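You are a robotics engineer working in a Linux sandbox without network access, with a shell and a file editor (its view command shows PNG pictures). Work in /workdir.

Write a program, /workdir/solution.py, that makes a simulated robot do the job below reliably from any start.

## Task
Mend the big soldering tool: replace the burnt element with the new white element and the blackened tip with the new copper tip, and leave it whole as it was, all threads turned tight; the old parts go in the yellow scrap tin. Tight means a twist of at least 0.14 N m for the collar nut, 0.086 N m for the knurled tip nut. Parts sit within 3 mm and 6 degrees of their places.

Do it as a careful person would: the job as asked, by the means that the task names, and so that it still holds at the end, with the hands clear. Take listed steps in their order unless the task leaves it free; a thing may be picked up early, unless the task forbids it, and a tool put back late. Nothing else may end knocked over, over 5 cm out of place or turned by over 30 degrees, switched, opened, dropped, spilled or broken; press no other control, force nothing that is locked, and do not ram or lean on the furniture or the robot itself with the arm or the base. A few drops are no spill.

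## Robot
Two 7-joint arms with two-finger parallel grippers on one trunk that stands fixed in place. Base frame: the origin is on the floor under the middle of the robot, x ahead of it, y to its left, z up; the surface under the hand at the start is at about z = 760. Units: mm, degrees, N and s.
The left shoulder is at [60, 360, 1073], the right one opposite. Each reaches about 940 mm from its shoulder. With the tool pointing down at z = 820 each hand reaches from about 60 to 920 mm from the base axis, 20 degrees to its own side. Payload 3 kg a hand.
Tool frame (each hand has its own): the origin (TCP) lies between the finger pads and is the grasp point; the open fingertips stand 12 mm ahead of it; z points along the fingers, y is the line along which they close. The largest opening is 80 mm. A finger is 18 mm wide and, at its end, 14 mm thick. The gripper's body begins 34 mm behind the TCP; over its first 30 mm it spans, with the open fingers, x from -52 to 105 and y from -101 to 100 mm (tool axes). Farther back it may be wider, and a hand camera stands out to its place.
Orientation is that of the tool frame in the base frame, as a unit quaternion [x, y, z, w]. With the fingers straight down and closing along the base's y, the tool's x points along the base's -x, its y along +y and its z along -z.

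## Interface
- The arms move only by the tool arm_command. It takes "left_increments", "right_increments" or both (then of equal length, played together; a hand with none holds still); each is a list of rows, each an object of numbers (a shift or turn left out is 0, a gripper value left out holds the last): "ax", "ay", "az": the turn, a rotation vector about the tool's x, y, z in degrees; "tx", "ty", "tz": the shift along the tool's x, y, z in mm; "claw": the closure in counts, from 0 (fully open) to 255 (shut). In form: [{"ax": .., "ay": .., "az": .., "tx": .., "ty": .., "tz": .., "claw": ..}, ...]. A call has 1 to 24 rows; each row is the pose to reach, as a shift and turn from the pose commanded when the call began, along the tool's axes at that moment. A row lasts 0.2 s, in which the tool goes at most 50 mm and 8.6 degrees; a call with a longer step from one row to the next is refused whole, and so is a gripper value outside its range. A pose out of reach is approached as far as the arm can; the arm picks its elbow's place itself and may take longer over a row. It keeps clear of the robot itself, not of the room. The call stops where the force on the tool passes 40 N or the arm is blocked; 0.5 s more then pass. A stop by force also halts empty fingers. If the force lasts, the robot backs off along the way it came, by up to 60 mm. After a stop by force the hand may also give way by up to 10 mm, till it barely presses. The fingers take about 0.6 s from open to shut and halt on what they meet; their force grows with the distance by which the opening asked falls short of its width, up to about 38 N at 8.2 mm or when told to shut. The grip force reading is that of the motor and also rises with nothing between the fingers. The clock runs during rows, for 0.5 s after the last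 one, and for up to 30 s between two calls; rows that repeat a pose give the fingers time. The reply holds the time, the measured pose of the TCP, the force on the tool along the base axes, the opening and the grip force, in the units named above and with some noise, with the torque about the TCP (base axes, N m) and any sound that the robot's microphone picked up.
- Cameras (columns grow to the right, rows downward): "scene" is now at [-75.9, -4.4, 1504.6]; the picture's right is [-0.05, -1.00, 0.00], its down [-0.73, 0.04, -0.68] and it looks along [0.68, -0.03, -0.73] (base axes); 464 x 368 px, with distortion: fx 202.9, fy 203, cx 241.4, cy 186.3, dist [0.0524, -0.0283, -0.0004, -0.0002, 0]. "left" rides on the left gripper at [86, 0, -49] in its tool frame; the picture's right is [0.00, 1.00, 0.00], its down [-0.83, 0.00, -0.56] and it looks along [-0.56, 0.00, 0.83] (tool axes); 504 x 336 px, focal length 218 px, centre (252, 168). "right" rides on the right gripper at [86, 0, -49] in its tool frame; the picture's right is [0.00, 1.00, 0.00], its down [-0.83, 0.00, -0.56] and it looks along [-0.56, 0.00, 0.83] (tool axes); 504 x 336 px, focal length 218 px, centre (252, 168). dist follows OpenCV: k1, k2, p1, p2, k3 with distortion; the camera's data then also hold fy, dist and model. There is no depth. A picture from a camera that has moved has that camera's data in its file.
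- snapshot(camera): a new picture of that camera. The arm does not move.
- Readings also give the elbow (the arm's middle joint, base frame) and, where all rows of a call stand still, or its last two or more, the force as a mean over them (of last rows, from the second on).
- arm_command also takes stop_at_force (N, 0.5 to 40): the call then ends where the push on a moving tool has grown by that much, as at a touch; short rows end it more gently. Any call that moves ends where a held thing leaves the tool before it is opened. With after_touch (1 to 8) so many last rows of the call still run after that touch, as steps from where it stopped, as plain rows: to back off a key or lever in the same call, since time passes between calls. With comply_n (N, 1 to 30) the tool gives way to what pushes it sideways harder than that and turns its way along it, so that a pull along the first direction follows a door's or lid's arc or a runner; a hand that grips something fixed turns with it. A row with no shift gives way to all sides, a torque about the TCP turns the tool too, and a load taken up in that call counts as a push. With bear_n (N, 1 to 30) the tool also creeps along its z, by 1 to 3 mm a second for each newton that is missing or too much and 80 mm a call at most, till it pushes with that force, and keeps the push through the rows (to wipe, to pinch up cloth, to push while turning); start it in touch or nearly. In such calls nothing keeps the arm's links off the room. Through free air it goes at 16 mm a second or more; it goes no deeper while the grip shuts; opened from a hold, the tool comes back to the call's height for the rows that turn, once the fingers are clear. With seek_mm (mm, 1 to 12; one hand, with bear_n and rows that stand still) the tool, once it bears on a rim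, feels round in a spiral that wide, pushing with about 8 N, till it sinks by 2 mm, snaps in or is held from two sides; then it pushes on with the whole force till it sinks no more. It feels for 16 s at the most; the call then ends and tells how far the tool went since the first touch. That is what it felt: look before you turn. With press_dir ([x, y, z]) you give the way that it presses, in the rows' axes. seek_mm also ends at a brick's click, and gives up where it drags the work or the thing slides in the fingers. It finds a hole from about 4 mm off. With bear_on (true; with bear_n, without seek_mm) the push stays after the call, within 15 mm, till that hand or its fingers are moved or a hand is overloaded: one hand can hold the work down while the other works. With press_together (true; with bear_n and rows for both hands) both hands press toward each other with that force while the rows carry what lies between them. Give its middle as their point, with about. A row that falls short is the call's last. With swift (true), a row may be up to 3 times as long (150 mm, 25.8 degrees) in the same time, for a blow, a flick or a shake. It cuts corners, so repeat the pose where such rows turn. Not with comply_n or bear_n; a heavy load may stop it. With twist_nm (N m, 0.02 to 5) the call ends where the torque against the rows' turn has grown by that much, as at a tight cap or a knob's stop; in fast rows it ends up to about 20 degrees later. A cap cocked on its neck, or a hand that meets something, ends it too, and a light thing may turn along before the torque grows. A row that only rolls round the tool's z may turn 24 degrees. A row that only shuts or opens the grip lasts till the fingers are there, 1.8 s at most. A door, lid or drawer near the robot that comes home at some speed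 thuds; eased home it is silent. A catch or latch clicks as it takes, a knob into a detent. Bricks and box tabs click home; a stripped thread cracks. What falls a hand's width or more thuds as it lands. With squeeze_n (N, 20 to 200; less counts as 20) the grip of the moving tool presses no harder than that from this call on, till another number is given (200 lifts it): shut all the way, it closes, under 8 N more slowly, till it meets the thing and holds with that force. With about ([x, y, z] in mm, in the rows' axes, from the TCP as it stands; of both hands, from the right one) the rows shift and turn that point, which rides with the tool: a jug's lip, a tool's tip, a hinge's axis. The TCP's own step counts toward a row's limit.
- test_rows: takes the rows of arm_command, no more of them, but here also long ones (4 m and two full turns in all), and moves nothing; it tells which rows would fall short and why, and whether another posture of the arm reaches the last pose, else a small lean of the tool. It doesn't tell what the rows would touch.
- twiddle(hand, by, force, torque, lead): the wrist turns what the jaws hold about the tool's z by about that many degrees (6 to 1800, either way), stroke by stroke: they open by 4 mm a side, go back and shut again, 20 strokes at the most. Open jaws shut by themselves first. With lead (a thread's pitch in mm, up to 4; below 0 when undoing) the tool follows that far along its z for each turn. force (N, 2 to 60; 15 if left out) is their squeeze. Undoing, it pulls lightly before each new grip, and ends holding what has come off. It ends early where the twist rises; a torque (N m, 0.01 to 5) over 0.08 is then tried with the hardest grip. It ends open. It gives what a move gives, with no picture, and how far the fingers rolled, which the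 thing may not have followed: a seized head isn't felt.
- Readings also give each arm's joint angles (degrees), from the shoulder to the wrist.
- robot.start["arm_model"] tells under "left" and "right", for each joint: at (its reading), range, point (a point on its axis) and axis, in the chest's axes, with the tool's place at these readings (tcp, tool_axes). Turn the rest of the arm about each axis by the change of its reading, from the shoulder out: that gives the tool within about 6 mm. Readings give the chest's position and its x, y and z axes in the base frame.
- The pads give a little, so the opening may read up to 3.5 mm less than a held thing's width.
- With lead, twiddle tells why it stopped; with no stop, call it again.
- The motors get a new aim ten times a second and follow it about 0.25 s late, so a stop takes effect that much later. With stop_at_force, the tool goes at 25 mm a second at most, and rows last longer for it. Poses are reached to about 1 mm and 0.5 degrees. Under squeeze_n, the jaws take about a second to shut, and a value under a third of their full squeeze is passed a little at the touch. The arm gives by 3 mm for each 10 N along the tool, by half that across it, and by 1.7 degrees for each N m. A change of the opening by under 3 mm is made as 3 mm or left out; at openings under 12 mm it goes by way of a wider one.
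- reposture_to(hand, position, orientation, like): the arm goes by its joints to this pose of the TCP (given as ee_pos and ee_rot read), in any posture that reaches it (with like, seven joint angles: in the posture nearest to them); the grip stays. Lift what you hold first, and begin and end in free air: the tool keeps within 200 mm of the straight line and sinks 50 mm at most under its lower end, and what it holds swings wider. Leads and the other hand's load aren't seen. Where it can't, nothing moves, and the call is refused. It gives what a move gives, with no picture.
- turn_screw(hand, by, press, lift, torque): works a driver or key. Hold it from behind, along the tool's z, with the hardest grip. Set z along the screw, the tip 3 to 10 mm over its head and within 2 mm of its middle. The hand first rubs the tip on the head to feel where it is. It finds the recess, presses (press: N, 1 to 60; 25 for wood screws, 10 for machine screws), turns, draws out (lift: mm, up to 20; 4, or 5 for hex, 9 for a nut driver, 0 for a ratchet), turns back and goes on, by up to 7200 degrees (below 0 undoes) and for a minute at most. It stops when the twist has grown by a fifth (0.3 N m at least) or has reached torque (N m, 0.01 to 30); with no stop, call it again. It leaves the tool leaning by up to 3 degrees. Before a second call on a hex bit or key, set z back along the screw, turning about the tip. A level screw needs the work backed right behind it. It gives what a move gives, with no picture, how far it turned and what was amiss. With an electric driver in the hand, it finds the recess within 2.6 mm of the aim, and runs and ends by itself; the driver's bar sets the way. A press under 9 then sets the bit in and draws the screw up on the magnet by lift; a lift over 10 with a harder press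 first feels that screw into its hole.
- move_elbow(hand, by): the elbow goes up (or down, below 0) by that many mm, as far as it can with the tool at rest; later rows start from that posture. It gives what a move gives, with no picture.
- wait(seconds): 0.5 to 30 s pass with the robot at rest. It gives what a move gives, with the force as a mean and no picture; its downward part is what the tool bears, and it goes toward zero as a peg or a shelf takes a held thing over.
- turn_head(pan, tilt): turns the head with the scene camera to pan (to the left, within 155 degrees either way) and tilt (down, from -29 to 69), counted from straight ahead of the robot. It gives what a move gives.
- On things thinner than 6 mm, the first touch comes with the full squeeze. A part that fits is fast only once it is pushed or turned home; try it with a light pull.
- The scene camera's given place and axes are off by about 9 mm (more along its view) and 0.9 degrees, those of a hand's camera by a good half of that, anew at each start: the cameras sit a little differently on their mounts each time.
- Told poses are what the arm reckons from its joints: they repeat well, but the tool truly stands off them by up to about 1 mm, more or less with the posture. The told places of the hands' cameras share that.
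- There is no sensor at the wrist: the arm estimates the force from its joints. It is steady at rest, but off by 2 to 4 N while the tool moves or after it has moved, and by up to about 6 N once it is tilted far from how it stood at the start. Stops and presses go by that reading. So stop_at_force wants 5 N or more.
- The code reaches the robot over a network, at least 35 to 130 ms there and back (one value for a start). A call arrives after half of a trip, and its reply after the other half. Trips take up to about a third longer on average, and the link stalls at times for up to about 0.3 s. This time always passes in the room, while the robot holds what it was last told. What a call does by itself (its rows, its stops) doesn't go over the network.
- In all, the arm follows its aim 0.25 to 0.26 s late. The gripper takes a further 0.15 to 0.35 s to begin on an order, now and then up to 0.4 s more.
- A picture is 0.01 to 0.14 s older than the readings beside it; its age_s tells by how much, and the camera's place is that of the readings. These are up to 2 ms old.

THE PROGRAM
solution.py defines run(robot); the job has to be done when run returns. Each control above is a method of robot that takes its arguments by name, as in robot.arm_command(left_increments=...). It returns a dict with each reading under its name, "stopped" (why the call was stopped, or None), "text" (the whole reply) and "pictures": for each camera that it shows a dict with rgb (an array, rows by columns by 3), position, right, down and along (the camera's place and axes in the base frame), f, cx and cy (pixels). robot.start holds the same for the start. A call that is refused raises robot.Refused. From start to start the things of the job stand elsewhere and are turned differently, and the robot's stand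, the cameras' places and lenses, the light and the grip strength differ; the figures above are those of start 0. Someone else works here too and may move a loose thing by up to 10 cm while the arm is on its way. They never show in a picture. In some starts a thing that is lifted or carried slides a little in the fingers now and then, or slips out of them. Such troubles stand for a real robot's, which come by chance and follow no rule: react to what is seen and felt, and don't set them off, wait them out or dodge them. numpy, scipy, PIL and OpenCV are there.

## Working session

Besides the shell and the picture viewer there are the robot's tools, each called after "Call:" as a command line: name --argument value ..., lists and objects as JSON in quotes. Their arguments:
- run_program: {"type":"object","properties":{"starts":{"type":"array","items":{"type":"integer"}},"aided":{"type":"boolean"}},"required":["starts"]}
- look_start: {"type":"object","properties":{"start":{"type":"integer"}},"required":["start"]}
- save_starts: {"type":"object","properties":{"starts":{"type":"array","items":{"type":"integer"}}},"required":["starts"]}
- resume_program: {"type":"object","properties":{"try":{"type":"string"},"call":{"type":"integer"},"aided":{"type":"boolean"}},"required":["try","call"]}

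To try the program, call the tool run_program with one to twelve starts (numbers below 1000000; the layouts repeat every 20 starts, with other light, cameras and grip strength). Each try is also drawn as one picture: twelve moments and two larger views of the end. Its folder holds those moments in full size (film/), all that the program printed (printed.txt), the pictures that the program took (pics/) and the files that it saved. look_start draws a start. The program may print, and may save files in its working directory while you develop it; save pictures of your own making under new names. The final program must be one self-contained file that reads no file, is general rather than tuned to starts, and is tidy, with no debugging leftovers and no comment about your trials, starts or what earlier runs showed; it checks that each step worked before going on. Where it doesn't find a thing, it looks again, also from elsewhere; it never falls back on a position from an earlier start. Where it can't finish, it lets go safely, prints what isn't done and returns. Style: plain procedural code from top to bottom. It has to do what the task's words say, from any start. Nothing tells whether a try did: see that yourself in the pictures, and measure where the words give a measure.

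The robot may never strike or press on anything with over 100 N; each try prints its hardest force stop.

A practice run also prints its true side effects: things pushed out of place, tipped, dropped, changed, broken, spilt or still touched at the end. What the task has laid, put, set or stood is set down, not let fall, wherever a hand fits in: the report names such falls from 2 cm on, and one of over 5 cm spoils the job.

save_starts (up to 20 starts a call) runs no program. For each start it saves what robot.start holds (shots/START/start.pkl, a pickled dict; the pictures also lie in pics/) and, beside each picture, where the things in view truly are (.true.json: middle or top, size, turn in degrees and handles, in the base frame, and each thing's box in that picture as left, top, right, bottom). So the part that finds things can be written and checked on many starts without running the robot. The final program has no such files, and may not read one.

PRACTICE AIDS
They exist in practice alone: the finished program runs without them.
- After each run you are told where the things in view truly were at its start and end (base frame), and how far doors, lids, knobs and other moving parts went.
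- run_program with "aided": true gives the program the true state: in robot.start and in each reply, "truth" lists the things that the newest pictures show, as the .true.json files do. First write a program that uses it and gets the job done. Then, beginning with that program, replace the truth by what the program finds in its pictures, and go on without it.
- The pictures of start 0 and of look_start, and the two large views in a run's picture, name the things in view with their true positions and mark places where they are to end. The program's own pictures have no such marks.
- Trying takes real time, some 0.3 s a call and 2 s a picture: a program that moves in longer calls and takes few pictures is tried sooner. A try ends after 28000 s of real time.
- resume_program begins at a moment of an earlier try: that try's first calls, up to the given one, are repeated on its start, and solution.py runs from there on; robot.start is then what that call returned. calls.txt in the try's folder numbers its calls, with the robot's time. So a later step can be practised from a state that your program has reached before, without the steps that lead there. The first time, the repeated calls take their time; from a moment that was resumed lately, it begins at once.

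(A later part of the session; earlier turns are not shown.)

View /workdir/runs/061_start313/film.png

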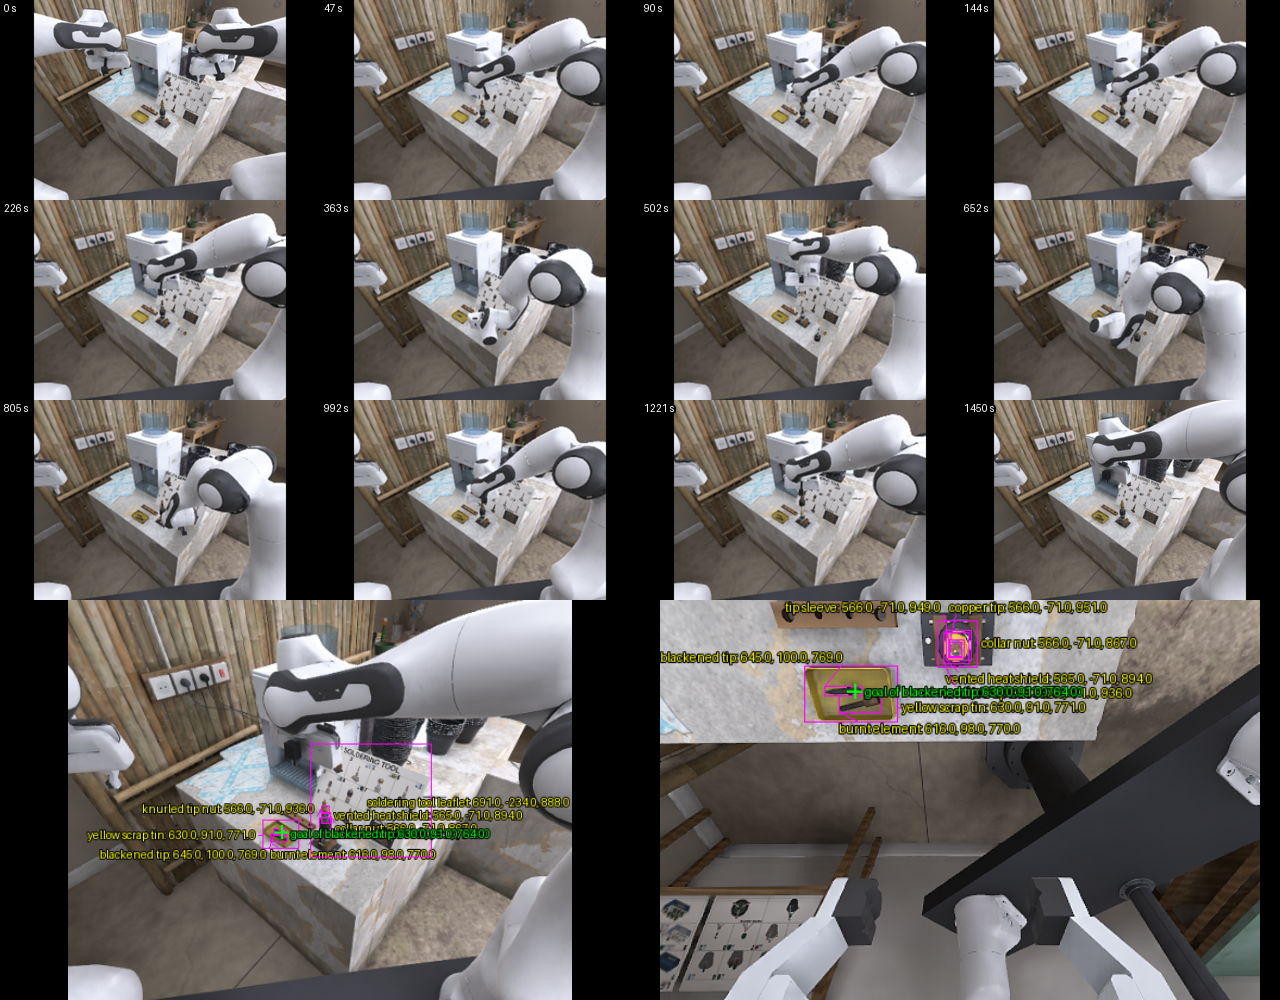

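```bash
cd /workdir && cmp solution.py old/final_061.py && echo same; ls runs | grep 061; cat runs/061_start304/printed.txt; wc -l runs/061_start*/calls.txt; sed -n 1,40p dev/calls.py; sed -n 1,40p dev/mont.py
```

```text
same
061_start300
061_start301
061_start302
061_start303
061_start304
061_start305
061_start307
061_start308
061_start310
061_start311
061_start312
061_start313
Stopped because the sleeve is not to be found on the bench. Not done: put back the sleeve; put back the tip nut; tighten the tip nut; tighten the collar nut; take the hand clear.
   855 runs/061_start300/calls.txt
   948 runs/061_start301/calls.txt
   978 runs/061_start302/calls.txt
   885 runs/061_start303/calls.txt
   738 runs/061_start304/calls.txt
   977 runs/061_start305/calls.txt
   875 runs/061_start307/calls.txt
   850 runs/061_start308/calls.txt
   888 runs/061_start310/calls.txt
  1006 runs/061_start311/calls.txt
   896 runs/061_start312/calls.txt
   858 runs/061_start313/calls.txt
 10754 total
import sys,glob,json,os
# usage: calls.py RUN first last : call durations, with the pictures' camera places
run=sys.argv[1]; a,b=int(sys.argv[2]),int(sys.argv[3])
L=[l.split() for l in open(run+'/calls.txt') if l[0].isdigit()]
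pics=sorted(glob.glob(run+'/pics/*.json'),key=lambda f:int(os.path.basename(f).split('_')[0]))[3:]
k=0;t=0;out=[]
for n,tt,_,kind in [l[:4] for l in L]:
    s='%s:%s%.1f'%(n,'' if kind=='arm_command' else kind[:4]+' ',float(tt)-t); t=float(tt)
    if kind=='snapshot':
        d=json.load(open(pics[k])); s='\n%s:PIC %s %s'%(n,os.path.basename(pics[k])[:-11],[round(x) for x in d['position']]); k+=1
    if a<=int(n)<=b: out.append(s)
print(' '.join(out))
import sys,cv2,numpy as np,os
# usage: mont.py out scale cols [crop=x0,y0,x1,y1] files...
out,scale,cols=sys.argv[1],float(sys.argv[2]),int(sys.argv[3])
fs=sys.argv[4:];crop=None
if fs[0].startswith('crop='): crop=list(map(int,fs[0][5:].split(',')));fs=fs[1:]
ims=[]
for f in fs:
    im=cv2.imread(f)
    if "rot" in os.environ: im=im[::-1,::-1]
    if crop: im=im[crop[1]:crop[3],crop[0]:crop[2]]
    im=cv2.resize(im,None,fx=scale,fy=scale,interpolation=cv2.INTER_CUBIC)
    cv2.putText(im,os.path.basename(f)[:-4],(3,14),0,0.5,(0,0,255),1)
    ims.append(im)
h=max(i.shape[0] for i in ims);w=max(i.shape[1] for i in ims)
ims=[cv2.copyMakeBorder(i,0,h-i.shape[0],0,w-i.shape[1],0) for i in ims]
while len(ims)%cols: ims.append(ims[0]*0)
cv2.imwrite(out,np.vstack([np.hstack(ims[i:i+cols]) for i in range(0,len(ims),cols)]))
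```

View /workdir/runs/061_start304/film.png

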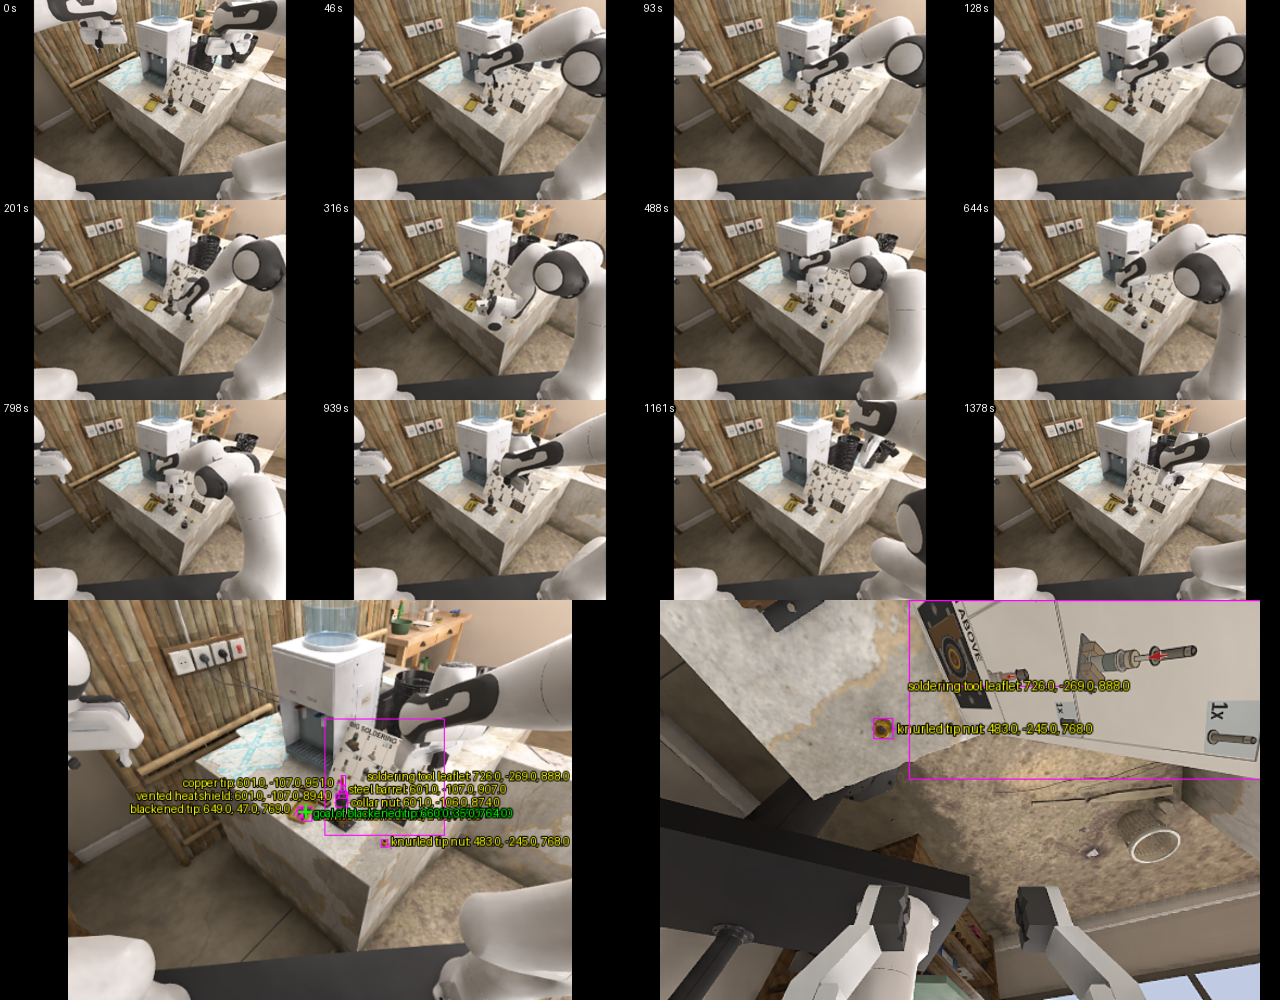

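```bash
cd /workdir && python3 dev/calls.py runs/061_start304 480 740; ls runs/061_start304; grep -n "def run" -A75 solution.py
```

```text
480:1.8 481:2.2 482:2.2 483:1.6 484:1.2 
485:PIC 539 [516, -92, 1085] 486:0.8 487:0.9 488:0.8 489:0.8 490:0.9 491:0.8 492:4.6 493:4.6 494:4.7 495:1.8 496:2.0 497:1.0 498:1.0 499:1.2 
500:PIC 555 [516, -93, 1033] 501:1.1 502:2.6 503:2.0 
504:PIC 559 [684, -107, 922] 505:3.0 506:1.2 
507:PIC 562 [642, 6, 904] 508:1.1 509:0.8 510:0.8 511:0.8 512:1.6 513:1.2 514:1.8 515:2.2 516:2.5 517:2.1 518:2.0 
519:PIC 574 [516, -90, 1086] 520:0.9 521:0.9 522:0.8 523:4.7 524:2.0 525:2.0 526:1.3 527:1.0 528:1.1 
529:PIC 585 [515, -93, 1074] 530:0.9 531:1.5 532:2.6 533:repo 2.0 534:3.3 535:2.0 
536:PIC 592 [525, -296, 922] 537:3.0 538:1.4 
539:PIC 595 [432, -217, 864] 540:0.9 541:0.8 542:0.8 543:0.8 544:1.6 545:1.2 546:1.8 547:2.2 548:2.6 549:1.2 550:2.2 551:1.3 
552:PIC 608 [469, -141, 1084] 553:3.5 
554:PIC 610 [444, -255, 1084] 555:3.4 
556:PIC 613 [555, -289, 1085] 557:3.4 
558:PIC 615 [598, -182, 1085] 559:8.3 560:3.4 561:2.1 
562:PIC 619 [449, -142, 905] 563:3.6 
564:PIC 621 [424, -254, 905] 565:3.4 
566:PIC 623 [535, -289, 906] 567:3.4 
568:PIC 625 [579, -181, 905] 569:1.6 570:4.8 571:4.7 572:2.0 573:repo 2.3 574:2.4 575:1.2 
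576:PIC 633 [468, -141, 1086] 577:3.4 
578:PIC 636 [444, -254, 1086] 579:3.4 
580:PIC 638 [555, -289, 1085] 581:3.4 
582:PIC 640 [599, -181, 1085] 583:12.3 584:3.4 585:2.1 
586:PIC 644 [317, -121, 906] 587:3.5 
588:PIC 646 [293, -235, 906] 589:3.4 
590:PIC 648 [404, -269, 905] 591:3.4 
592:PIC 650 [448, -162, 905] 593:1.6 594:8.2 595:3.4 596:1.4 
597:PIC 655 [557, 30, 1017] 598:3.4 
599:PIC 658 [532, -84, 1015] 600:3.5 
601:PIC 660 [643, -118, 1015] 602:3.4 
603:PIC 662 [688, -10, 1015] 604:1.1 605:5.1 606:4.6 607:2.0 608:repo 5.2 609:2.4 610:2.0 
611:PIC 670 [343, -151, 906] 612:3.4 
613:PIC 672 [318, -264, 906] 614:3.4 
615:PIC 674 [429, -300, 905] 616:3.4 
617:PIC 676 [474, -192, 905] 618:1.7 619:8.3 620:3.4 621:2.0 
622:PIC 682 [325, -77, 906] 623:3.5 
624:PIC 684 [301, -190, 906] 625:3.5 
626:PIC 686 [411, -225, 905] 627:3.4 
628:PIC 688 [456, -118, 905] 629:1.7 630:5.0 631:4.6 632:2.0 633:repo 3.2 634:3.4 635:2.0 
636:PIC 696 [551, -37, 1085] 637:3.5 
638:PIC 698 [526, -150, 1086] 639:3.4 
640:PIC 700 [636, -185, 1086] 641:3.4 
642:PIC 702 [682, -78, 1086] 643:14.2 644:4.6 645:2.2 646:repo 2.3 647:2.8 648:2.1 
649:PIC 710 [380, -23, 903] 650:3.4 
651:PIC 712 [354, -136, 903] 652:3.4 
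653:PIC 714 [465, -171, 904] 654:3.4 
655:PIC 716 [509, -63, 904] 656:1.7 657:4.3 658:4.6 659:2.0 660:repo 5.5 661:2.8 662:2.0 
663:PIC 724 [392, -2, 906] 664:3.5 
665:PIC 726 [368, -116, 907] 666:3.4 
667:PIC 728 [479, -151, 905] 668:3.4 
669:PIC 730 [523, -43, 906] 670:1.7 671:4.3 672:4.6 673:2.1 674:repo 4.9 675:3.8 676:2.0 
677:PIC 739 [562, 198, 904] 678:3.5 
679:PIC 741 [537, 84, 904] 680:3.4 
681:PIC 743 [649, 50, 905] 682:3.4 
683:PIC 745 [693, 157, 906] 684:1.6 685:4.2 686:4.6 687:2.0 688:repo 6.1 689:3.8 690:2.0 
691:PIC 753 [594, 144, 903] 692:3.4 
693:PIC 755 [570, 31, 902] 694:3.4 
695:PIC 757 [682, -4, 903] 696:3.4 
697:PIC 759 [725, 103, 902] 698:1.6 699:4.5 700:4.7 701:2.0 702:repo 2.7 703:3.7 704:2.1 
705:PIC 768 [313, 80, 908] 706:4.1 
707:PIC 770 [288, -33, 907] 708:3.5 
709:PIC 772 [400, -67, 907] 710:3.5 
711:PIC 774 [443, 40, 907] 712:1.6 713:4.4 714:4.7 715:2.0 716:repo 5.1 717:2.2 718:1.4 
719:PIC 782 [520, -222, 1016] 720:3.5 
721:PIC 784 [496, -335, 1015] 722:3.4 
723:PIC 786 [607, -370, 1016] 724:3.4 
725:PIC 788 [652, -263, 1016] 726:1.0 727:7.7 728:3.4 729:1.4 
730:PIC 794 [483, -262, 1016] 731:3.4 
732:PIC 796 [459, -376, 1016] 733:3.4 
734:PIC 798 [570, -410, 1015] 735:3.4 
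736:PIC 800 [613, -303, 1017] 737:1.1 738:4.2
calls.txt
film
film.png
pics
printed.txt
solution.py
1505:def run(robot):
1506-    begin(robot)
1507-    steps = [
1508-        ("find the tool and the parts", survey),
1509-        ("undo the tip nut", undo_nut),
1510-        ("take off the tip nut", transfer, "tip nut", park, undo_nut_further),
1511-        ("take off the sleeve", transfer, "sleeve", park),
1512-        ("scrap the blackened tip", transfer, "old tip", scrap),
1513-        ("undo the collar nut", undo_collar),
1514-        ("lift off barrel, shield and collar", transfer, "barrel", park, undo_collar),
1515-        ("take off the spacer", transfer, "spacer", park),
1516-        ("scrap the burnt element", transfer, "old element", scrap),
1517-        ("fit the white element", transfer, "new element", build_in),
1518-        ("push the element home", press_element),
1519-        ("put back the spacer", transfer, "spacer", build_in),
1520-        ("put back barrel, shield and collar", transfer, "barrel", build_in),
1521-        ("fit the copper tip", transfer, "new tip", build_in),
1522-        ("put back the sleeve", transfer, "sleeve", build_in),
1523-        ("put back the tip nut", transfer, "tip nut", build_in),
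1524-        ("tighten the tip nut", tighten_nut),
1525-        ("tighten the collar nut", close_up),
1526-        ("take the hand clear", withdraw),
1527-    ]
1528-    for done, (_, step, *details) in enumerate(steps):
1529-        try:
1530-            step(*details)
1531-        except Exception as trouble:  # whatever it is, the hand must let go safely
1532-            let_go()
1533-            print(f"Stopped because {trouble}. Not done: " + "; ".join(left[0] for left in steps[done:]) + ".")
1534-            break
1535-    else:
1536-        print("The soldering tool is mended, with both nuts tight.")
1537-    for doubt in S["doubts"]:
1538-        print(f"In doubt: {doubt}.")
```

```bash
cd /workdir && P=runs/061_start304/pics; python3 dev/mont.py /tmp/m304.png 1.0 3 $P/585_right.png $P/592_right.png $P/595_right.png $P/608_right.png $P/610_right.png $P/613_right.png; grep -n "^def transfer" -A70 solution.py; grep -n "^def pick" -A60 solution.py | head -150
```

```text
1270:def transfer(name, deliver, loosen=None):
1271-    """Take a part and deliver it; after a slip, find it and begin again."""
1272-    troubles = []
1273-    for _ in range(12):
1274-        try:
1275-            troubles.append(take(name))
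1276-            if troubles[-1] is None and deliver(name):
1277-                return
1278-        except Dropped:
1279-            troubles.append("dropped")
1280-            if np.linalg.norm((S["pos"] - S["axis"])[:2]) > 12:
1281-                S["places"][name] = above(held_foot(), 0)
1282-                S["fallen"].add(name)
1283-            else:
1284-                S["places"].pop(name, None)
1285-            jaws(PARTS[name]["width"] + 16)
1286-            rise()
1287-            if deliver is scrap and more_in_tin():
1288-                S["places"].pop(name, None)
1289-                return
1290-        if troubles[-1] == "hemmed in":
1291-            make_room(name)
1292-        if troubles[-1] == "stuck" and name not in S["places"]:
1293-            if deliver is build_in:  # it has slipped onto its seat, and its thread has caught
1294-                S["built in"].add(name)
1295-                return
1296-            if loosen:
1297-                loosen()
1298-        if troubles[-2:] == ["missed", "missed"]:
1299-            S["places"].setdefault(name, on_tool(0))
1300-            S["fallen"].add(name)
1301-            S["built in"].discard(name)
1302-    raise GiveUp(f"the {name} could not be moved")
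1303-
1304-
1305-# ---------------------------------------------------------------- the tip nut
1306-
1307-def turn_nut(way, presses, height):
1308-    """Half turns of the tip nut, way 1 undoing; pressing on it keeps the barrel from spinning along."""
1309-    yaw = S["radial"] + 70 - 90 * way
1310-    straighten_arm()
1311-    over_tool(215, yaw, 32)
1312-    for press in presses:
1313-        settle(on_tool(height + NUT_GRIP), yaw)
1314-        if abs(jaws(0) - PARTS["tip nut"]["width"]) > 2.2:
1315-            raise GiveUp("the tip nut is not on the tool")
1316-        roll(180 * way, bear_n=press)
1317-        jaws(32)
1318-        height = min(max(height + 0.5 * way, NUT_FOOT), PARTS["tip nut"]["seat"])
1319-        go(on_tool(height + NUT_GRIP + 1))
1320-        roll(yaw - S["yaw"])
1321-
1322-
1323-def undo_nut():
1324-    turn_nut(1, [25] + [10] * 8, NUT_FOOT)
1325-
1326-
1327-def undo_nut_further():
1328-    turn_nut(1, [30, 15, 10], NUT_FOOT + 2)
1329-
1330-
1331-def tighten_nut():
1332-    """Screw the tip nut down, tighten it against the pressed barrel, and see that it is as low as it was."""
1333-    high = PARTS["tip nut"]["seat"] - NUT_FOOT
1334-    for allowed in (1.3, 1.8, 2.3):
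1335-        turn_nut(-1, [8] + [24] * math.ceil(2 * max(high, 0) + 3.5), NUT_FOOT + high)
1336-        views = look_round_tool()
1337-        seen, match = height_of(views, NUT_ON_TOOL, on_tool(NUT_FOOT))
1338-        high = seen - S["nut height"]
1339-        if high < allowed and match > 0.08:
1340-            if height_of(views, SLEEVE_OVER_NUT, on_tool(NUT_FOOT), 3)[1] < 0.08:
```

View /tmp/m304.png

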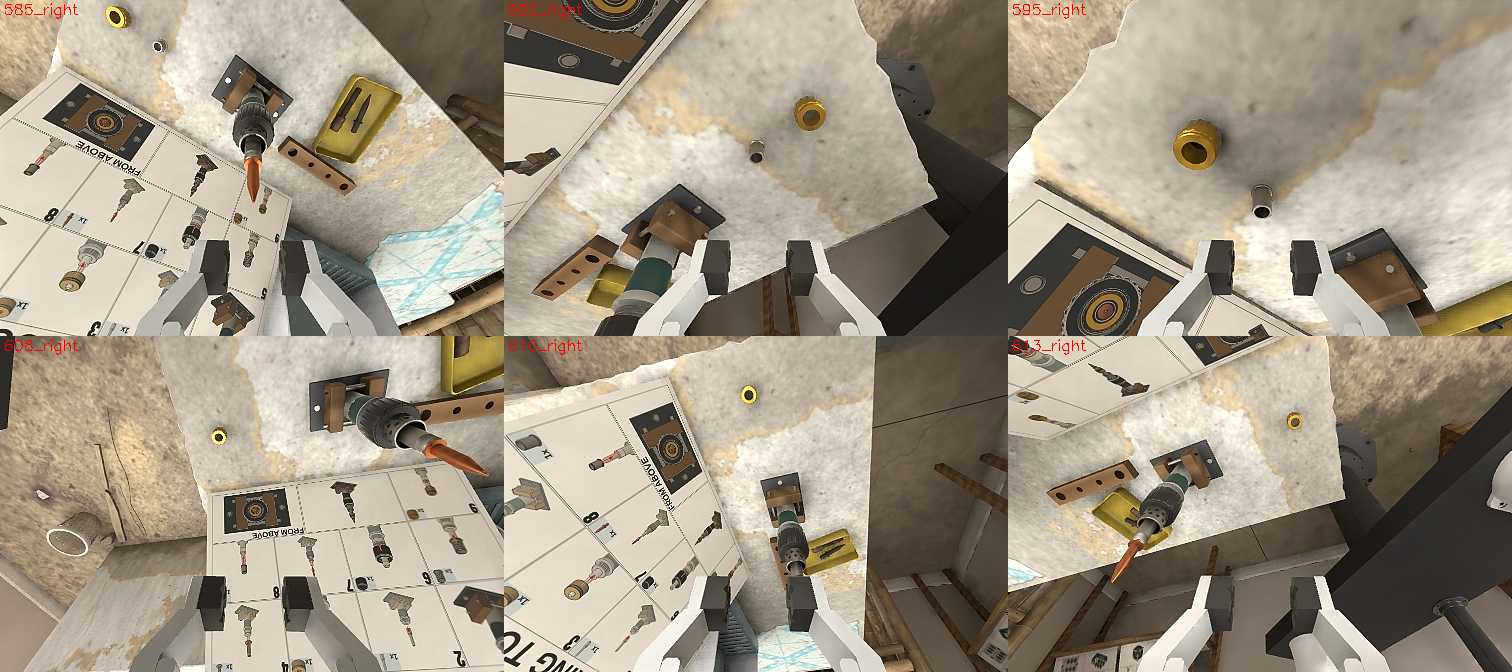

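```bash
cd /workdir && for s in 300 301 302 303 305 307 308 310 311 312 313; do echo "== $s: $(cat runs/061_start$s/printed.txt)"; python3 dev/calls.py runs/061_start$s 0 2000 | grep PIC | awk '{gsub(/[\[\],]/,""); printf "%s(%s,%s,%s) ", $2,$3,$4,$5}'; echo; done | cut -c1-2400
```

```text
== 300: The soldering tool is mended, with both nuts tight.
002(-78,-17,1504) 005(488,-88,1159) 007(523,-39,1109) 010(453,-136,1109) 012(478,-81,1072) 014(505,-101,1131) 017(516,-62,1094) 019(472,-130,1094) 022(507,-208,1094) 024(593,-217,1094) 027(643,-147,1094) 032(650,-137,1051) 035(570,-228,1051) 037(478,-147,1050) 145(363,-265,1086) 173(397,-252,1084) 198(448,-38,1084) 201(448,-38,1084) 205(505,-102,976) 213(449,-38,1084) 218(502,-63,985) 310(479,-126,1020) 314(331,-203,1083) 341(391,-210,1126) 364(450,-40,1086) 366(450,-40,1086) 371(507,-100,976) 378(448,-39,1084) 382(735,-130,920) 386(618,-170,910) 395(480,-128,1084) 407(480,-127,1010) 423(473,-163,921) 427(395,-256,861) 439(524,-136,1126) 452(479,-127,971) 459(399,-304,922) 462(330,-205,907) 474(480,-127,1084) 489(479,-127,1032) 493(670,-150,921) 497(600,-50,904) 508(480,-128,1083) 521(479,-127,1073) 526(490,-330,921) 529(397,-253,863) 540(479,-127,1084) 555(479,-127,1052) 559(432,-365,922) 562(363,-267,863) 574(480,-129,1085) 586(480,-127,1043) 706(650,-137,1051) 708(570,-228,1051) 710(479,-148,1051) 715(503,-64,984) 777(479,-126,1035) 782(331,-204,1084) 805(401,-305,952) 808(331,-206,948) 818(480,-127,1084) 834(479,-126,1073) 839(503,-64,985) 915(502,-64,986) 
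== 301: The soldering tool is mended, with both nuts tight.
002(-75,-3,1506) 005(402,-14,1160) 007(426,42,1109) 010(378,-69,1109) 012(391,-9,1073) 014(422,-22,1131) 017(423,17,1094) 019(395,-58,1094) 022(447,-126,1094) 024(532,-117,1094) 027(566,-38,1094) 032(580,-49,1053) 035(517,-154,1053) 037(412,-91,1053) 140(294,-192,1086) 167(330,-179,1086) 193(464,87,1085) 195(464,86,1085) 201(600,45,977) 211(466,87,1086) 216(421,-5,986) 305(411,-55,1022) 309(263,-133,1085) 335(403,-78,1127) 360(464,87,1086) 362(464,87,1086) 368(594,48,978) 377(462,87,1085) 381(666,-58,923) 384(551,-98,913) 397(412,-54,1085) 410(411,-54,1012) 426(309,-94,954) 429(430,-116,863) 442(457,-64,1126) 455(413,-54,972) 463(334,-230,922) 466(265,-131,908) 478(412,-54,1084) 494(412,-55,1033) 498(600,-78,922) 501(532,23,904) 514(414,-55,1086) 526(411,-55,1074) 530(422,-258,920) 534(330,-179,863) 546(411,-54,1085) 558(412,-55,1054) 563(364,-291,921) 566(296,-191,863) 578(412,-54,1084) 591(412,-55,1044) 702(580,-50,1052) 704(517,-154,1052) 706(413,-91,1052) 711(422,-5,986) 767(412,-54,1036) 771(264,-131,1086) 795(331,-232,956) 798(263,-132,951) 808(412,-55,1086) 821(412,-55,1075) 827(421,-4,985) 862(412,-54,1036) 866(263,-131,1086) 898(333,-233,955) 901(263,-133,950) 913(412,-55,1086) 926(412,-54,1075) 934(419,-5,987) 1009(421,-4,987) 
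== 302: The soldering tool is mended, with both nuts tight.
002(-77,-5,1502) 005(369,-8,1160) 008(390,49,1109) 010(348,-64,1109) 012(359,-3,1072) 015(390,-15,1131) 017(390,24,1095) 019(365,-52,1094) 022(420,-118,1094) 024(505,-103,1094) 027(535,-23,1094) 032(531,-25,1052) 035(476,-134,1052) 037(368,-80,1052) 135(394,-281,1084) 160(395,-231,1084) 184(338,88,1084) 186(338,88,1084) 190(403,85,976) 198(338,93,1084) 207(370,8,984) 298(380,-102,1020) 302(330,-261,1084) 324(369,-86,1126) 348(338,93,1085) 350(338,93,1084) 354(402,89,976) 362(338,93,1084) 369(562,75,920) 372(510,-35,910) 385(379,-102,1083) 399(380,-101,1011) 411(415,-3,954) 414(394,-123,861) 431(282,6,1087) 433(283,-110,1086) 435(399,-118,1086) 438(418,-4,1086) 442(259,6,942) 444(260,-109,941) 446(376,-118,940) 448(396,-3,941) 458(411,-4,953) 461(391,-124,860) 472(417,-78,1126) 485(380,-101,971) 492(448,-282,922) 496(330,-262,908) 508(378,-101,1084) 524(379,-101,1033) 528(529,16,921) 531(409,38,904) 543(381,-103,1084) 557(380,-101,1074) 561(531,-238,921) 564(411,-248,863) 576(380,-101,1084) 591(379,-101,1052) 595(516,-302,921) 598(396,-281,861) 610(380,-101,1084) 626(378,-101,1044) 745(532,-24,1050) 747(477,-133,1050) 749(368,-78,1050) 754(370,8,983) 806(380,-102,1035) 810(330,-262,1084) 836(448,-281,954) 839(328,-262,949) 851(379,-102,1085) 867(380,-102,1074) 872(370,7,985) 905(379,-101,1035) 909(329,-261,1085) 932(448,-282,955) 935(329,-261,950) 947(380,-102,1085) 960(380,-102,1074) 965(371,8,985) 1040(369,8,986) 
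== 303: The soldering tool is mended, with both nuts tight.
002(-63,8,1533) 005(564,-89,1160) 007(602,-42,1110) 010(526,-136,1110) 012(555,-82,1072) 015(581,-103,1131) 017(593,-66,1095) 020(546,-129,1095) 022(576,-210,1094) 025(661,-224,1094) 027(715,-157,1095) 032(723,-139,1052) 035(639,-227,1051) 037(552,-142,1051) 151(436,-262,1084) 178(471,-227,1084) 200(619,36,1083) 202(619,36,1083) 211(658,-41,965) 220(619,37,1084) 224(579,-60,983) 313(553,-126,1020) 318(404,-204,1084) 346(534,-154,1125) 375(619,35,1084) 377(619,35,1084) 385(658,-39,965) 394(616,36,1084) 398(805,-129,921) 401(689,-169,912) 414(552,-126,1084) 426(553,-125,1011) 443(602,-87,954) 446(551,-196,860) 459(597,-133,1126) 475(552,-125,970) 482(474,-302,922) 485(404,-202,908) 498(552,-125,1084) 512(553,-126,1031) 516(742,-146,920) 520(672,-46,903) 532(552,-126,1083) 544(552,-126,1072) 549(542,-327,921) 552(471,-228,863) 561(552,-125,1084) 575(553,-126,1052) 580(505,-363,920) 583(435,-262,862) 595(551,-125,1084) 609(553,-126,1043) 735(724,-138,1049) 737(639,-226,1050) 739(552,-141,1049) 744(580,-59,982) 802(553,-125,1034) 806(404,-201,1084) 835(474,-303,953) 838(404,-203,949) 850(553,-124,1083) 865(553,-126,1073) 870(579,-61,984) 945(579,-59,986) 
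== 305: The soldering tool is mended, with both nuts tight.
002(-77,-1,1503) 005(449,22,1160) 007(473,77,1109) 010(424,-32,1109) 012(438,26,1072) 014(468,14,1131) 017(470,53,1094) 019(442,-22,1094) 022(493,-91,1095) 024(578,-81,1095) 027(612,-2,1095) 032(612,-14,1052) 035(550,-119,1051) 037(445,-57,1051) 143(327,-157,1081) 170(361,-146,1082) 195(438,89,1084) 197(438,89,1084) 203(572,48,974) 213(438,86,1082) 218(452,29,983) 307(444,-21,1018) 311(296,-99,1081) 338(426,-51,1123) 357(438,88,1083) 359(439,87,1082) 364(570,49,973) 373(439,88,1082) 377(700,-24,919) 380(581,-64,909) 389(444,-20,1082) 403(444,-20,1009) 420(493,18,953) 423(440,-91,859) 436(488,-27,1123) 450(443,-21,968) 458(363,-199,919) 461(293,-100,904) 471(444,-21,1082) 484(444,-21,1030) 488(634,-42,919) 491(565,59,902) 504(443,-19,1081) 517(444,-20,1071) 521(454,-225,919) 524(361,-144,860) 537(443,-20,1082) 548(444,-20,1050) 552(397,-256,919) 555(327,-156,860) 570(351,-111,1082) 572(346,-226,1082) 574(461,-242,1083) 576(486,-129,1082) 583(349,-110,902) 586(343,-226,901) 588(459,-243,901) 590(484,-129,901) 598(395,-253,920) 601(326,-154,862) 612(443,-20,1082) 626(443,-23,1042) 740(612,-14,1047) 742(550,-120,1046) 744(446,-58,1047) 820(611,-13,1047) 822(551,-118,1047) 824(446,-58,1048) 829(452,28,981) 900(444,-20,1033) 904(296,-98,1082) 928(364,-197,952) 931(295,-98,948) 944(444,-21,1083) 959(444,-20,1072) 964(452,29,983) 1039(452,29,983) 
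== 307: The soldering tool is mended, with both nuts tight.
002(-74,-2,1508) 005(504,-80,1158) 007(540,-31,1108) 010(469,-128,1108) 012(495,-74,1071) 015(522,-92,1131) 017(533,-55,1094) 019(488,-122,1094) 022(523,-202,1093) 025(611,-211,1093) 027(662,-141,1094) 032(651,-136,1049) 035(569,-228,1048) 037(477,-146,1049) 140(362,-263,1081) 167(396,-251,1082) 190(544,37,1081) 192(544,37,1081) 196(588,-18,973) 204(544,38,1082) 209(503,-63,985) 296(478,-126,1017) 302(368,-146,1082) 304(339,-261,1082) 306(451,-298,1082) 309(499,-191,1082) 316(376,-146,902) 319(348,-261,902) 321(460,-300,901) 323(507,-192,902) 332(407,-308,919) 335(336,-206,904) 347(331,-205,1082) 370(462,-156,1124) 394(544,37,1082) 396(544,37,1082) 400(591,-16,974) 408(543,36,1082) 412(736,-128,919) 415(618,-170,910) 428(478,-125,1081) 439(478,-125,1008) 456(530,-86,952) 459(477,-197,858) 470(522,-133,1124) 485(478,-126,968) 493(401,-306,919) 496(330,-204,905) 507(478,-126,1082) 523(478,-126,1029) 527(670,-148,919) 530(600,-48,902) 541(478,-125,1081) 552(478,-126,1070) 556(491,-330,917) 559(396,-250,860) 569(479,-125,1081) 584(478,-126,1050) 588(434,-366,918) 591(363,-264,859) 603(478,-124,1080) 621(478,-126,1040) 740(652,-134,1048) 742(570,-227,1048) 745(477,-145,1048) 750(503,-63,984) 798(478,-125,1032) 802(330,-204,1081) 824(401,-305,951) 827(329,-203,946) 839(477,-124,1081) 855(478,-126,1072) 860(503,-63,985) 935(503,-63,985) 
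== 308: The soldering tool is mended, with both nuts tight.
002(-81,2,1498) 005(370,-105,1160) 007(401,-53,1109) 010(339,-156,1109) 012(360,-98,1072) 014(388,-117,1130) 017(396,-78,1094) 019(358,-148,1094) 022(399,-223,1094) 024(484,-225,1094) 027(529,-152,1094) 032(533,-135,1052) 035(461,-233,1052) 037(363,-161,1052) 141(393,-377,1082) 165(409,-344,1084) 190(348,7,1083) 193(348,7,1083) 197(416,7,975) 205(348,15,1083) 213(381,-74,985) 306(378,-197,1019) 310(329,-356,1083) 334(368,-183,1124) 358(349,14,1084) 360(349,14,1084) 364(399,16,975) 371(348,15,1083) 376(559,-18,919) 379(506,-129,910) 391(379,-198,1083) 403(378,-197,1010) 417(273,-197,952) 420(392,-217,859) 432(415,-171,1124) 447(378,-197,969) 454(449,-379,919) 457(328,-355,906) 470(378,-197,1082) 482(378,-196,1032) 486(486,-92,920) 490(392,-14,902) 502(378,-197,1083) 512(378,-197,1072) 517(530,-333,920) 520(408,-342,862) 529(378,-197,1083) 543(378,-198,1051) 551(513,-397,920) 554(392,-375,861) 564(379,-197,1084) 580(378,-198,1042) 692(534,-135,1051) 694(461,-233,1050) 696(363,-161,1051) 701(380,-75,985) 763(378,-198,1033) 767(329,-357,1083) 799(449,-378,954) 802(328,-358,948) 814(379,-197,1084) 829(378,-196,1073) 834(379,-75,983) 910(380,-76,985) 
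== 310: The soldering tool is mended, with both nuts tight.
002(-76,0,1504) 005(456,1,1160) 007(482,55,1109) 010(430,-53,1109) 012(446,6,1072) 014(476,-10,1131) 017(479,31,1094) 019(448,-43,1094) 022(496,-114,1094) 024(582,-108,1094) 027(620,-30,1094) 032(612,-16,1051) 035(551,-120,1051) 037(446,-59,1051) 150(328,-160,1084) 175(364,-125,1085) 199(478,107,1084) 201(478,107,1084) 207(619,78,976) 217(478,107,1083) 222(453,28,984) 316(453,28,984) 353(446,-23,1020) 357(297,-101,1084) 380(438,-46,1125) 406(479,106,1083) 408(479,106,1083) 413(608,60,975) 422(480,107,1084) 426(699,-25,920) 429(583,-66,911) 440(445,-22,1085) 454(444,-22,1010) 468(364,-82,920) 472(461,-83,861) 483(490,-28,1126) 498(444,-21,970) 500(486,-111,970) 504(366,-199,921) 507(295,-100,907) 517(444,-22,1084) 529(445,-23,1033) 533(635,-43,922) 536(565,56,904) 549(445,-24,1084) 561(444,-22,1073) 565(454,-226,921) 568(362,-148,864) 581(444,-21,1083) 595(444,-23,1051) 599(396,-260,922) 602(328,-162,862) 614(444,-23,1084) 642(444,-23,1043) 760(612,-15,1049) 762(552,-120,1049) 764(447,-60,1049) 769(454,27,983) 810(445,-23,1034) 814(296,-100,1084) 837(366,-199,954) 840(296,-99,949) 852(445,-21,1084) 868(444,-23,1074) 873(453,27,984) 948(454,28,985) 
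== 311: The soldering tool is mended, with both nuts tight.
002(-75,-10,1506) 005(441,-122,1159) 007(478,-75,1109) 010(405,-170,1109) 012(432,-116,1072) 014(459,-136,1131) 017(470,-99,1095) 019(424,-164,1094) 022(457,-243,1095) 024(542,-254,1094) 027(595,-186,1094) 032(615,-177,1051) 035(531,-265,1051) 037(443,-180,1051) 142(328,-302,1085) 169(363,-290,1083) 193(486,-26,1084) 195(486,-26,1084) 200(620,-69,976) 210(486,-24,1085) 214(470,-99,985) 307(444,-163,1020) 311(296,-240,1084) 338(426,-191,1126) 359(487,-24,1084) 361(487,-24,1084) 366(616,-67,975) 375(488,-24,1084) 379(700,-166,921) 382(585,-208,911) 393(444,-164,1084) 405(444,-164,1012) 422(493,-124,954) 425(441,-234,862) 436(490,-172,1125) 450(444,-164,971) 458(366,-340,921) 461(296,-240,907) 473(444,-164,1084) 489(445,-164,1032) 493(635,-186,922) 496(565,-86,903) 509(445,-164,1084) 519(444,-164,1073) 523(455,-368,922) 526(362,-290,864) 536(444,-163,1084) 550(444,-164,1052) 554(399,-402,921) 558(329,-303,862) 570(443,-162,1084) 586(443,-163,1044) 702(614,-177,1051) 704(531,-265,1051) 706(443,-181,1050) 711(470,-99,983) 760(443,-163,1034) 764(294,-241,1082) 784(366,-342,953) 788(295,-244,948) 799(444,-164,1084) 814(443,-164,1074) 819(469,-99,985) 841(443,-164,1035) 845(295,-242,1084) 868(365,-341,954) 871(295,-243,948) 883(443,-163,1083) 898(443,-164,1074) 903(470,-99,985) 931(445,-164,1036) 935(297,-242,1086) 961(364,-342,953) 964(294,-244,949) 976(444,-163,1083) 989(444,-163,1074) 994(471,-98,984) 1069(468,-99,986) 
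== 312: The soldering tool is mended, with both nuts tight.
002(-85,16,1494) 005(352,-8,1160) 007(371,49,1110) 010(332,-65,1110) 012(341,-4,1072) 014(372,-16,1131) 017(371,24,1095) 019(349,-52,1095) 022(405,-117,1095) 024(489,-101,1094) 027(518,-20,1094) 032(534,-23,1051) 035(479,-132,1051) 037(370,-77,1051) 145(394,-278,1085) 172(412,-246,1084) 198(326,18,1084) 200(326,18,1084) 204(426,17,976) 214(326,18,1084) 222(372,10,985) 310(381,-98,1020) 314(330,-257,1085) 341(370,-82,1125) 366(327,17,1084) 368(327,17,1084) 372(423,21,975) 380(327,17,1084) 387(565,78,920) 390(511,-34,910) 401(380,-97,1084) 423(382,-100,1010) 435(418,-2,954) 439(398,-121,860) 448(418,-73,1125) 461(381,-99,970) 468(451,-281,921) 471(331,-260,907) 484(380,-99,1084) 498(381,-99,1032) 502(530,21,921) 506(410,42,904) 518(383,-100,1084) 530(381,-99,1073) 535(532,-236,921) 538(411,-245,863) 549(382,-98,1083) 564(382,-99,1052) 568(516,-301,921) 571(398,-279,863) 581(380,-100,1084) 597(379,-98,1043) 722(533,-22,1050) 724(479,-131,1050) 726(370,-77,1050) 731(372,10,984) 802(380,-99,1034) 806(332,-259,1083) 826(449,-281,953) 829(330,-260,949) 840(382,-99,1084) 855(381,-98,1074) 860(372,10,984) 935(371,10,985) 957(372,9,985) 
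== 313: The soldering tool is mended, with both nuts tight.
002(-71,-11,1514) 005(470,-20,1159) 007(499,33,1109) 010(442,-73,1109) 012(460,-15,1072) 015(490,-30,1131) 017(494,8,1095) 019(460,-64,1095) 022(505,-136,1095) 025(591,-134,1095) 027(632,-58,1095) 032(650,-58,1052) 035(580,-158,1052) 037(480,-86,1052) 139(363,-196,1084) 176(399,-161,1084) 202(544,103,1084) 204(544,103,1084) 212(585,28,965) 221(546,104,1085) 226(495,-2,986) 315(480,-58,1021) 319(331,-135,1085) 349(471,-81,1125) 377(546,105,1084) 379(546,105,1084) 388(587,30,966) 396(546,104,1085) 400(734,-60,922) 403(619,-101,913) 416(480,-58,1085) 429(479,-58,1011) 443(398,-119,921) 446(497,-120,861) 458(525,-67,1125) 470(480,-57,970) 474(400,-234,920) 477(331,-135,907) 488(480,-56,1084) 503(480,-58,1032) 507(670,-80,922) 510(601,20,904) 523(482,-56,1086) 536(480,-57,1074) 540(492,-260,921) 543(399,-180,863) 556(479,-59,1085) 570(480,-57,1052) 577(432,-294,922) 581(362,-196,863) 591(479,-58,1084) 602(480,-57,1044) 724(650,-57,1049) 726(580,-157,1049) 728(480,-87,1050) 733(495,-1,983) 774(480,-58,1036) 778(332,-135,1085) 804(401,-234,953) 807(330,-134,948) 819(480,-57,1084) 837(480,-56,1075) 842(494,-1,985) 918(495,-2,986) 
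```

```bash
cd /workdir && R=runs/061_start; python3 dev/mont.py /tmp/m_slips.png 0.75 4 ${R}302/pics/414_right.png ${R}302/pics/431_right.png ${R}302/pics/442_right.png ${R}302/pics/461_right.png ${R}305/pics/555_right.png ${R}305/pics/570_right.png ${R}305/pics/583_right.png ${R}305/pics/601_right.png ${R}307/pics/296_right.png ${R}307/pics/302_right.png ${R}307/pics/316_right.png ${R}307/pics/335_right.png; python3 dev/calls.py ${R}302 370 400; echo; python3 dev/calls.py ${R}305 505 530; echo; python3 dev/calls.py ${R}307 255 305; grep -n "^def take" -A62 solution.py; grep -n "^def close_up" -A45 solution.py
```

```text
370:0.7 371:1.6 372:1.9 373:1.8 374:1.8 375:1.2 376:1.0 377:1.6 378:1.3 379:4.0 380:repo 2.2 381:3.0 382:1.2 
383:PIC 431 [282, 6, 1087] 384:3.4 
385:PIC 433 [283, -110, 1086] 386:3.4 
387:PIC 435 [399, -118, 1086] 388:3.4 
389:PIC 438 [418, -4, 1086] 390:7.2 391:3.4 392:1.8 
393:PIC 442 [259, 6, 942] 394:3.4 
395:PIC 444 [260, -109, 941] 396:3.4 
397:PIC 446 [376, -118, 940] 398:3.4 
399:PIC 448 [396, -3, 941] 400:1.4

505:0.9 506:0.8 507:1.6 508:1.2 509:1.8 510:2.3 511:1.9 512:1.2 513:1.0 514:1.8 515:1.2 
516:PIC 570 [351, -111, 1082] 517:3.4 
518:PIC 572 [346, -226, 1082] 519:3.5 
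520:PIC 574 [461, -242, 1083] 521:3.4 
522:PIC 576 [486, -129, 1082] 523:5.4 524:4.6 525:2.3 526:repo 1.4 527:2.4 528:2.0 
529:PIC 583 [349, -110, 902] 530:3.4


255:PIC 296 [478, -126, 1017] 256:1.2 257:1.8 258:1.2 259:2.1 260:1.2 
261:PIC 302 [368, -146, 1082] 262:3.5 
263:PIC 304 [339, -261, 1082] 264:3.4 
265:PIC 306 [451, -298, 1082] 266:3.5 
267:PIC 309 [499, -191, 1082] 268:7.9 269:4.6 270:2.0 271:repo 1.6 272:2.2 273:2.1 
274:PIC 316 [376, -146, 902] 275:3.4 
276:PIC 319 [348, -261, 902] 277:3.4 
278:PIC 321 [460, -300, 901] 279:3.5 
280:PIC 323 [507, -192, 902] 281:1.7 282:11.6 283:4.7 284:2.0 285:repo 2.6 286:2.9 287:2.1 
288:PIC 332 [407, -308, 919] 289:3.1 290:1.2 
291:PIC 335 [336, -206, 904] 292:1.1 293:0.8 294:0.8 295:1.6 296:1.2 297:2.1 298:2.2 299:2.3 300:0.8 301:1.2 
302:PIC 347 [331, -205, 1082] 303:1.0 304:1.5 305:0.8
1059:def take(name):
1060-    """Grip a part and lift it to travel height. Tells what was amiss, such as "missed" or "stuck", or None."""
1061-    part = PARTS[name]
1062-    opening = part["width"] + 16
1063-    straighten_arm()
1064-    if name in S["places"]:
1065-        trouble = find_again(name)
1066-        if trouble:
1067-            return trouble
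1068-        foot, yaw = S["places"][name], S["yaw"]
1069-    else:
1070-        foot, yaw, S["grip"] = on_tool(part["seat"]), S["usual yaw"], grips(name)[0]
1071-        over_tool(part["seat"] + part["grip"] + 30, yaw, opening)
1072-    point, tilt = foot + S["grip"][0] * UP, S["grip"][1]
1073-    settle(point + 22 * UP, yaw, tilt)
1074-    blocked = move(point, yaw, tilt, step=5, stop_at_force=8)
1075-    if blocked or abs(jaws(0) - part["width"]) > 2.2:
1076-        jaws(max(opening, S["width"] + 8))
1077-        rise()
1078-        return "missed"
1079-    if name == "sleeve" and S["width"] > S.setdefault("sleeve width", S["width"]) + 0.9 and name in S["places"]:
1080-        jaws(opening)  # the fingers are on its flange: it stands on its head
1081-        S["fallen"].add(name)
1082-        return stand_up(name, foot + shape_of(name)[-1][1] * UP, -UP) or "stood up"
1083-    S["holding"] = name
1084-    S["held foot"] = S["rot"].T @ (foot - S["pos"]) * [1, 0, 1]
1085-    start = S["aim"]
1086-    for height, step in ((6, 1), (38, 4)):
1087-        if move(start + height * UP, step=step, stop_at_force=part["pull"]):
1088-            move(start, step=1.25, stop_at_force=part["pull"] + 5)
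1089-            jaws(opening)
1090-            return "stuck"
1091-    if name in COLLARED and name not in S["places"]:
1092-        leave_spacer()
1093-    go(above(start, TRAVEL), step=25)
1094-    S["places"].pop(name, None)
1095-    S["built in"].discard(name)
1096-    return None
1097-
1098-
1099-def check_hold():
1100-    """See whether the part has slid in the fingers, and allow for it. Gives the picture."""
1101-    shape = shape_of(S["holding"])
1102-    if S["holding"] in COLLARED:
1103-        shape = HANGING_COLLAR + shape[3:]
1104-    view = look(S["aim"], S["yaw"], held_tilt())
1105-    height, match = height_of([view], shape, held_foot() - 11 * UP, 14)
1106-    if match > height_of([view], shape, held_foot(), 2.5)[1] + 0.05:
1107-        S["held foot"] += S["rot"][2] * (height - held_foot()[2])
1108-    return view
1109-
1110-
1111-def lower(foot, yaw, lead):
1112-    """Bring the held part down by touch. Gives how far it stopped above foot."""
1113-    point = hand_for(foot, yaw)
1114-    go(level(point, S["aim"][2]), yaw, held_tilt())
1115-    go(point + (lead + 32) * UP)
1116-    adopt_measured()
1117-    settle(point + (lead + 20) * UP, yaw, held_tilt())
1118-    if not move(point + 3 * UP, step=1.25, stop_at_force=6):
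1119-        move(point - 16 * UP, step=1, stop_at_force=5)
1120-    return S["pos"][2] - point[2]
1121-
1464:def close_up():
1465-    """Tighten the collar over an element that sits in its catch. Work on the tip nut can jolt it out."""
1466-    for tries_left in (3, 2, 1, 0):
1467-        if S["popped"]:
1468-            undo_collar()
1469-            transfer("head", park, undo_collar)
1470-            if "spacer" not in S["built in"]:
1471-                transfer("spacer", build_in)
1472-            press_element()
1473-            transfer("head", build_in)
1474-        if not S["popped"] or not tries_left:
1475-            tighten_collar()
1476-        if not S["popped"]:
1477-            return
1478-    S["doubts"].append("the white element is in its place but was heard to leave its catch")
1479-
1480-
1481-def withdraw():
1482-    go(above(S["aim"], TRAVEL + 100))
1483-
1484-
1485-def let_go():
1486-    """Set down what the hand holds and take the hand clear."""
1487-    try:
1488-        if S["tilt"] < -50 and S["aim"][2] - S["table"] < 150:
1489-            leave_collar()
1490-        if S["holding"]:
1491-            rise()
1492-            park(S["holding"])
1493-    except (GiveUp, Dropped, S["robot"].Refused) as trouble:
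1494-        print(f"The part could not be set aside: {trouble}.")
1495-    try:
1496-        if S["holding"] and S["width"] > 3:
1497-            S["holding"] = None
1498-            move(above(S["aim"], 14), step=1.25, stop_at_force=6)
1499-        release()
1500-        rise()
1501-    except (GiveUp, S["robot"].Refused) as trouble:
1502-        print(f"The hand could not be lifted clear: {trouble}.")
1503-
1504-
1505-def run(robot):
1506-    begin(robot)
1507-    steps = [
1508-        ("find the tool and the parts", survey),
1509-        ("undo the tip nut", undo_nut),
```

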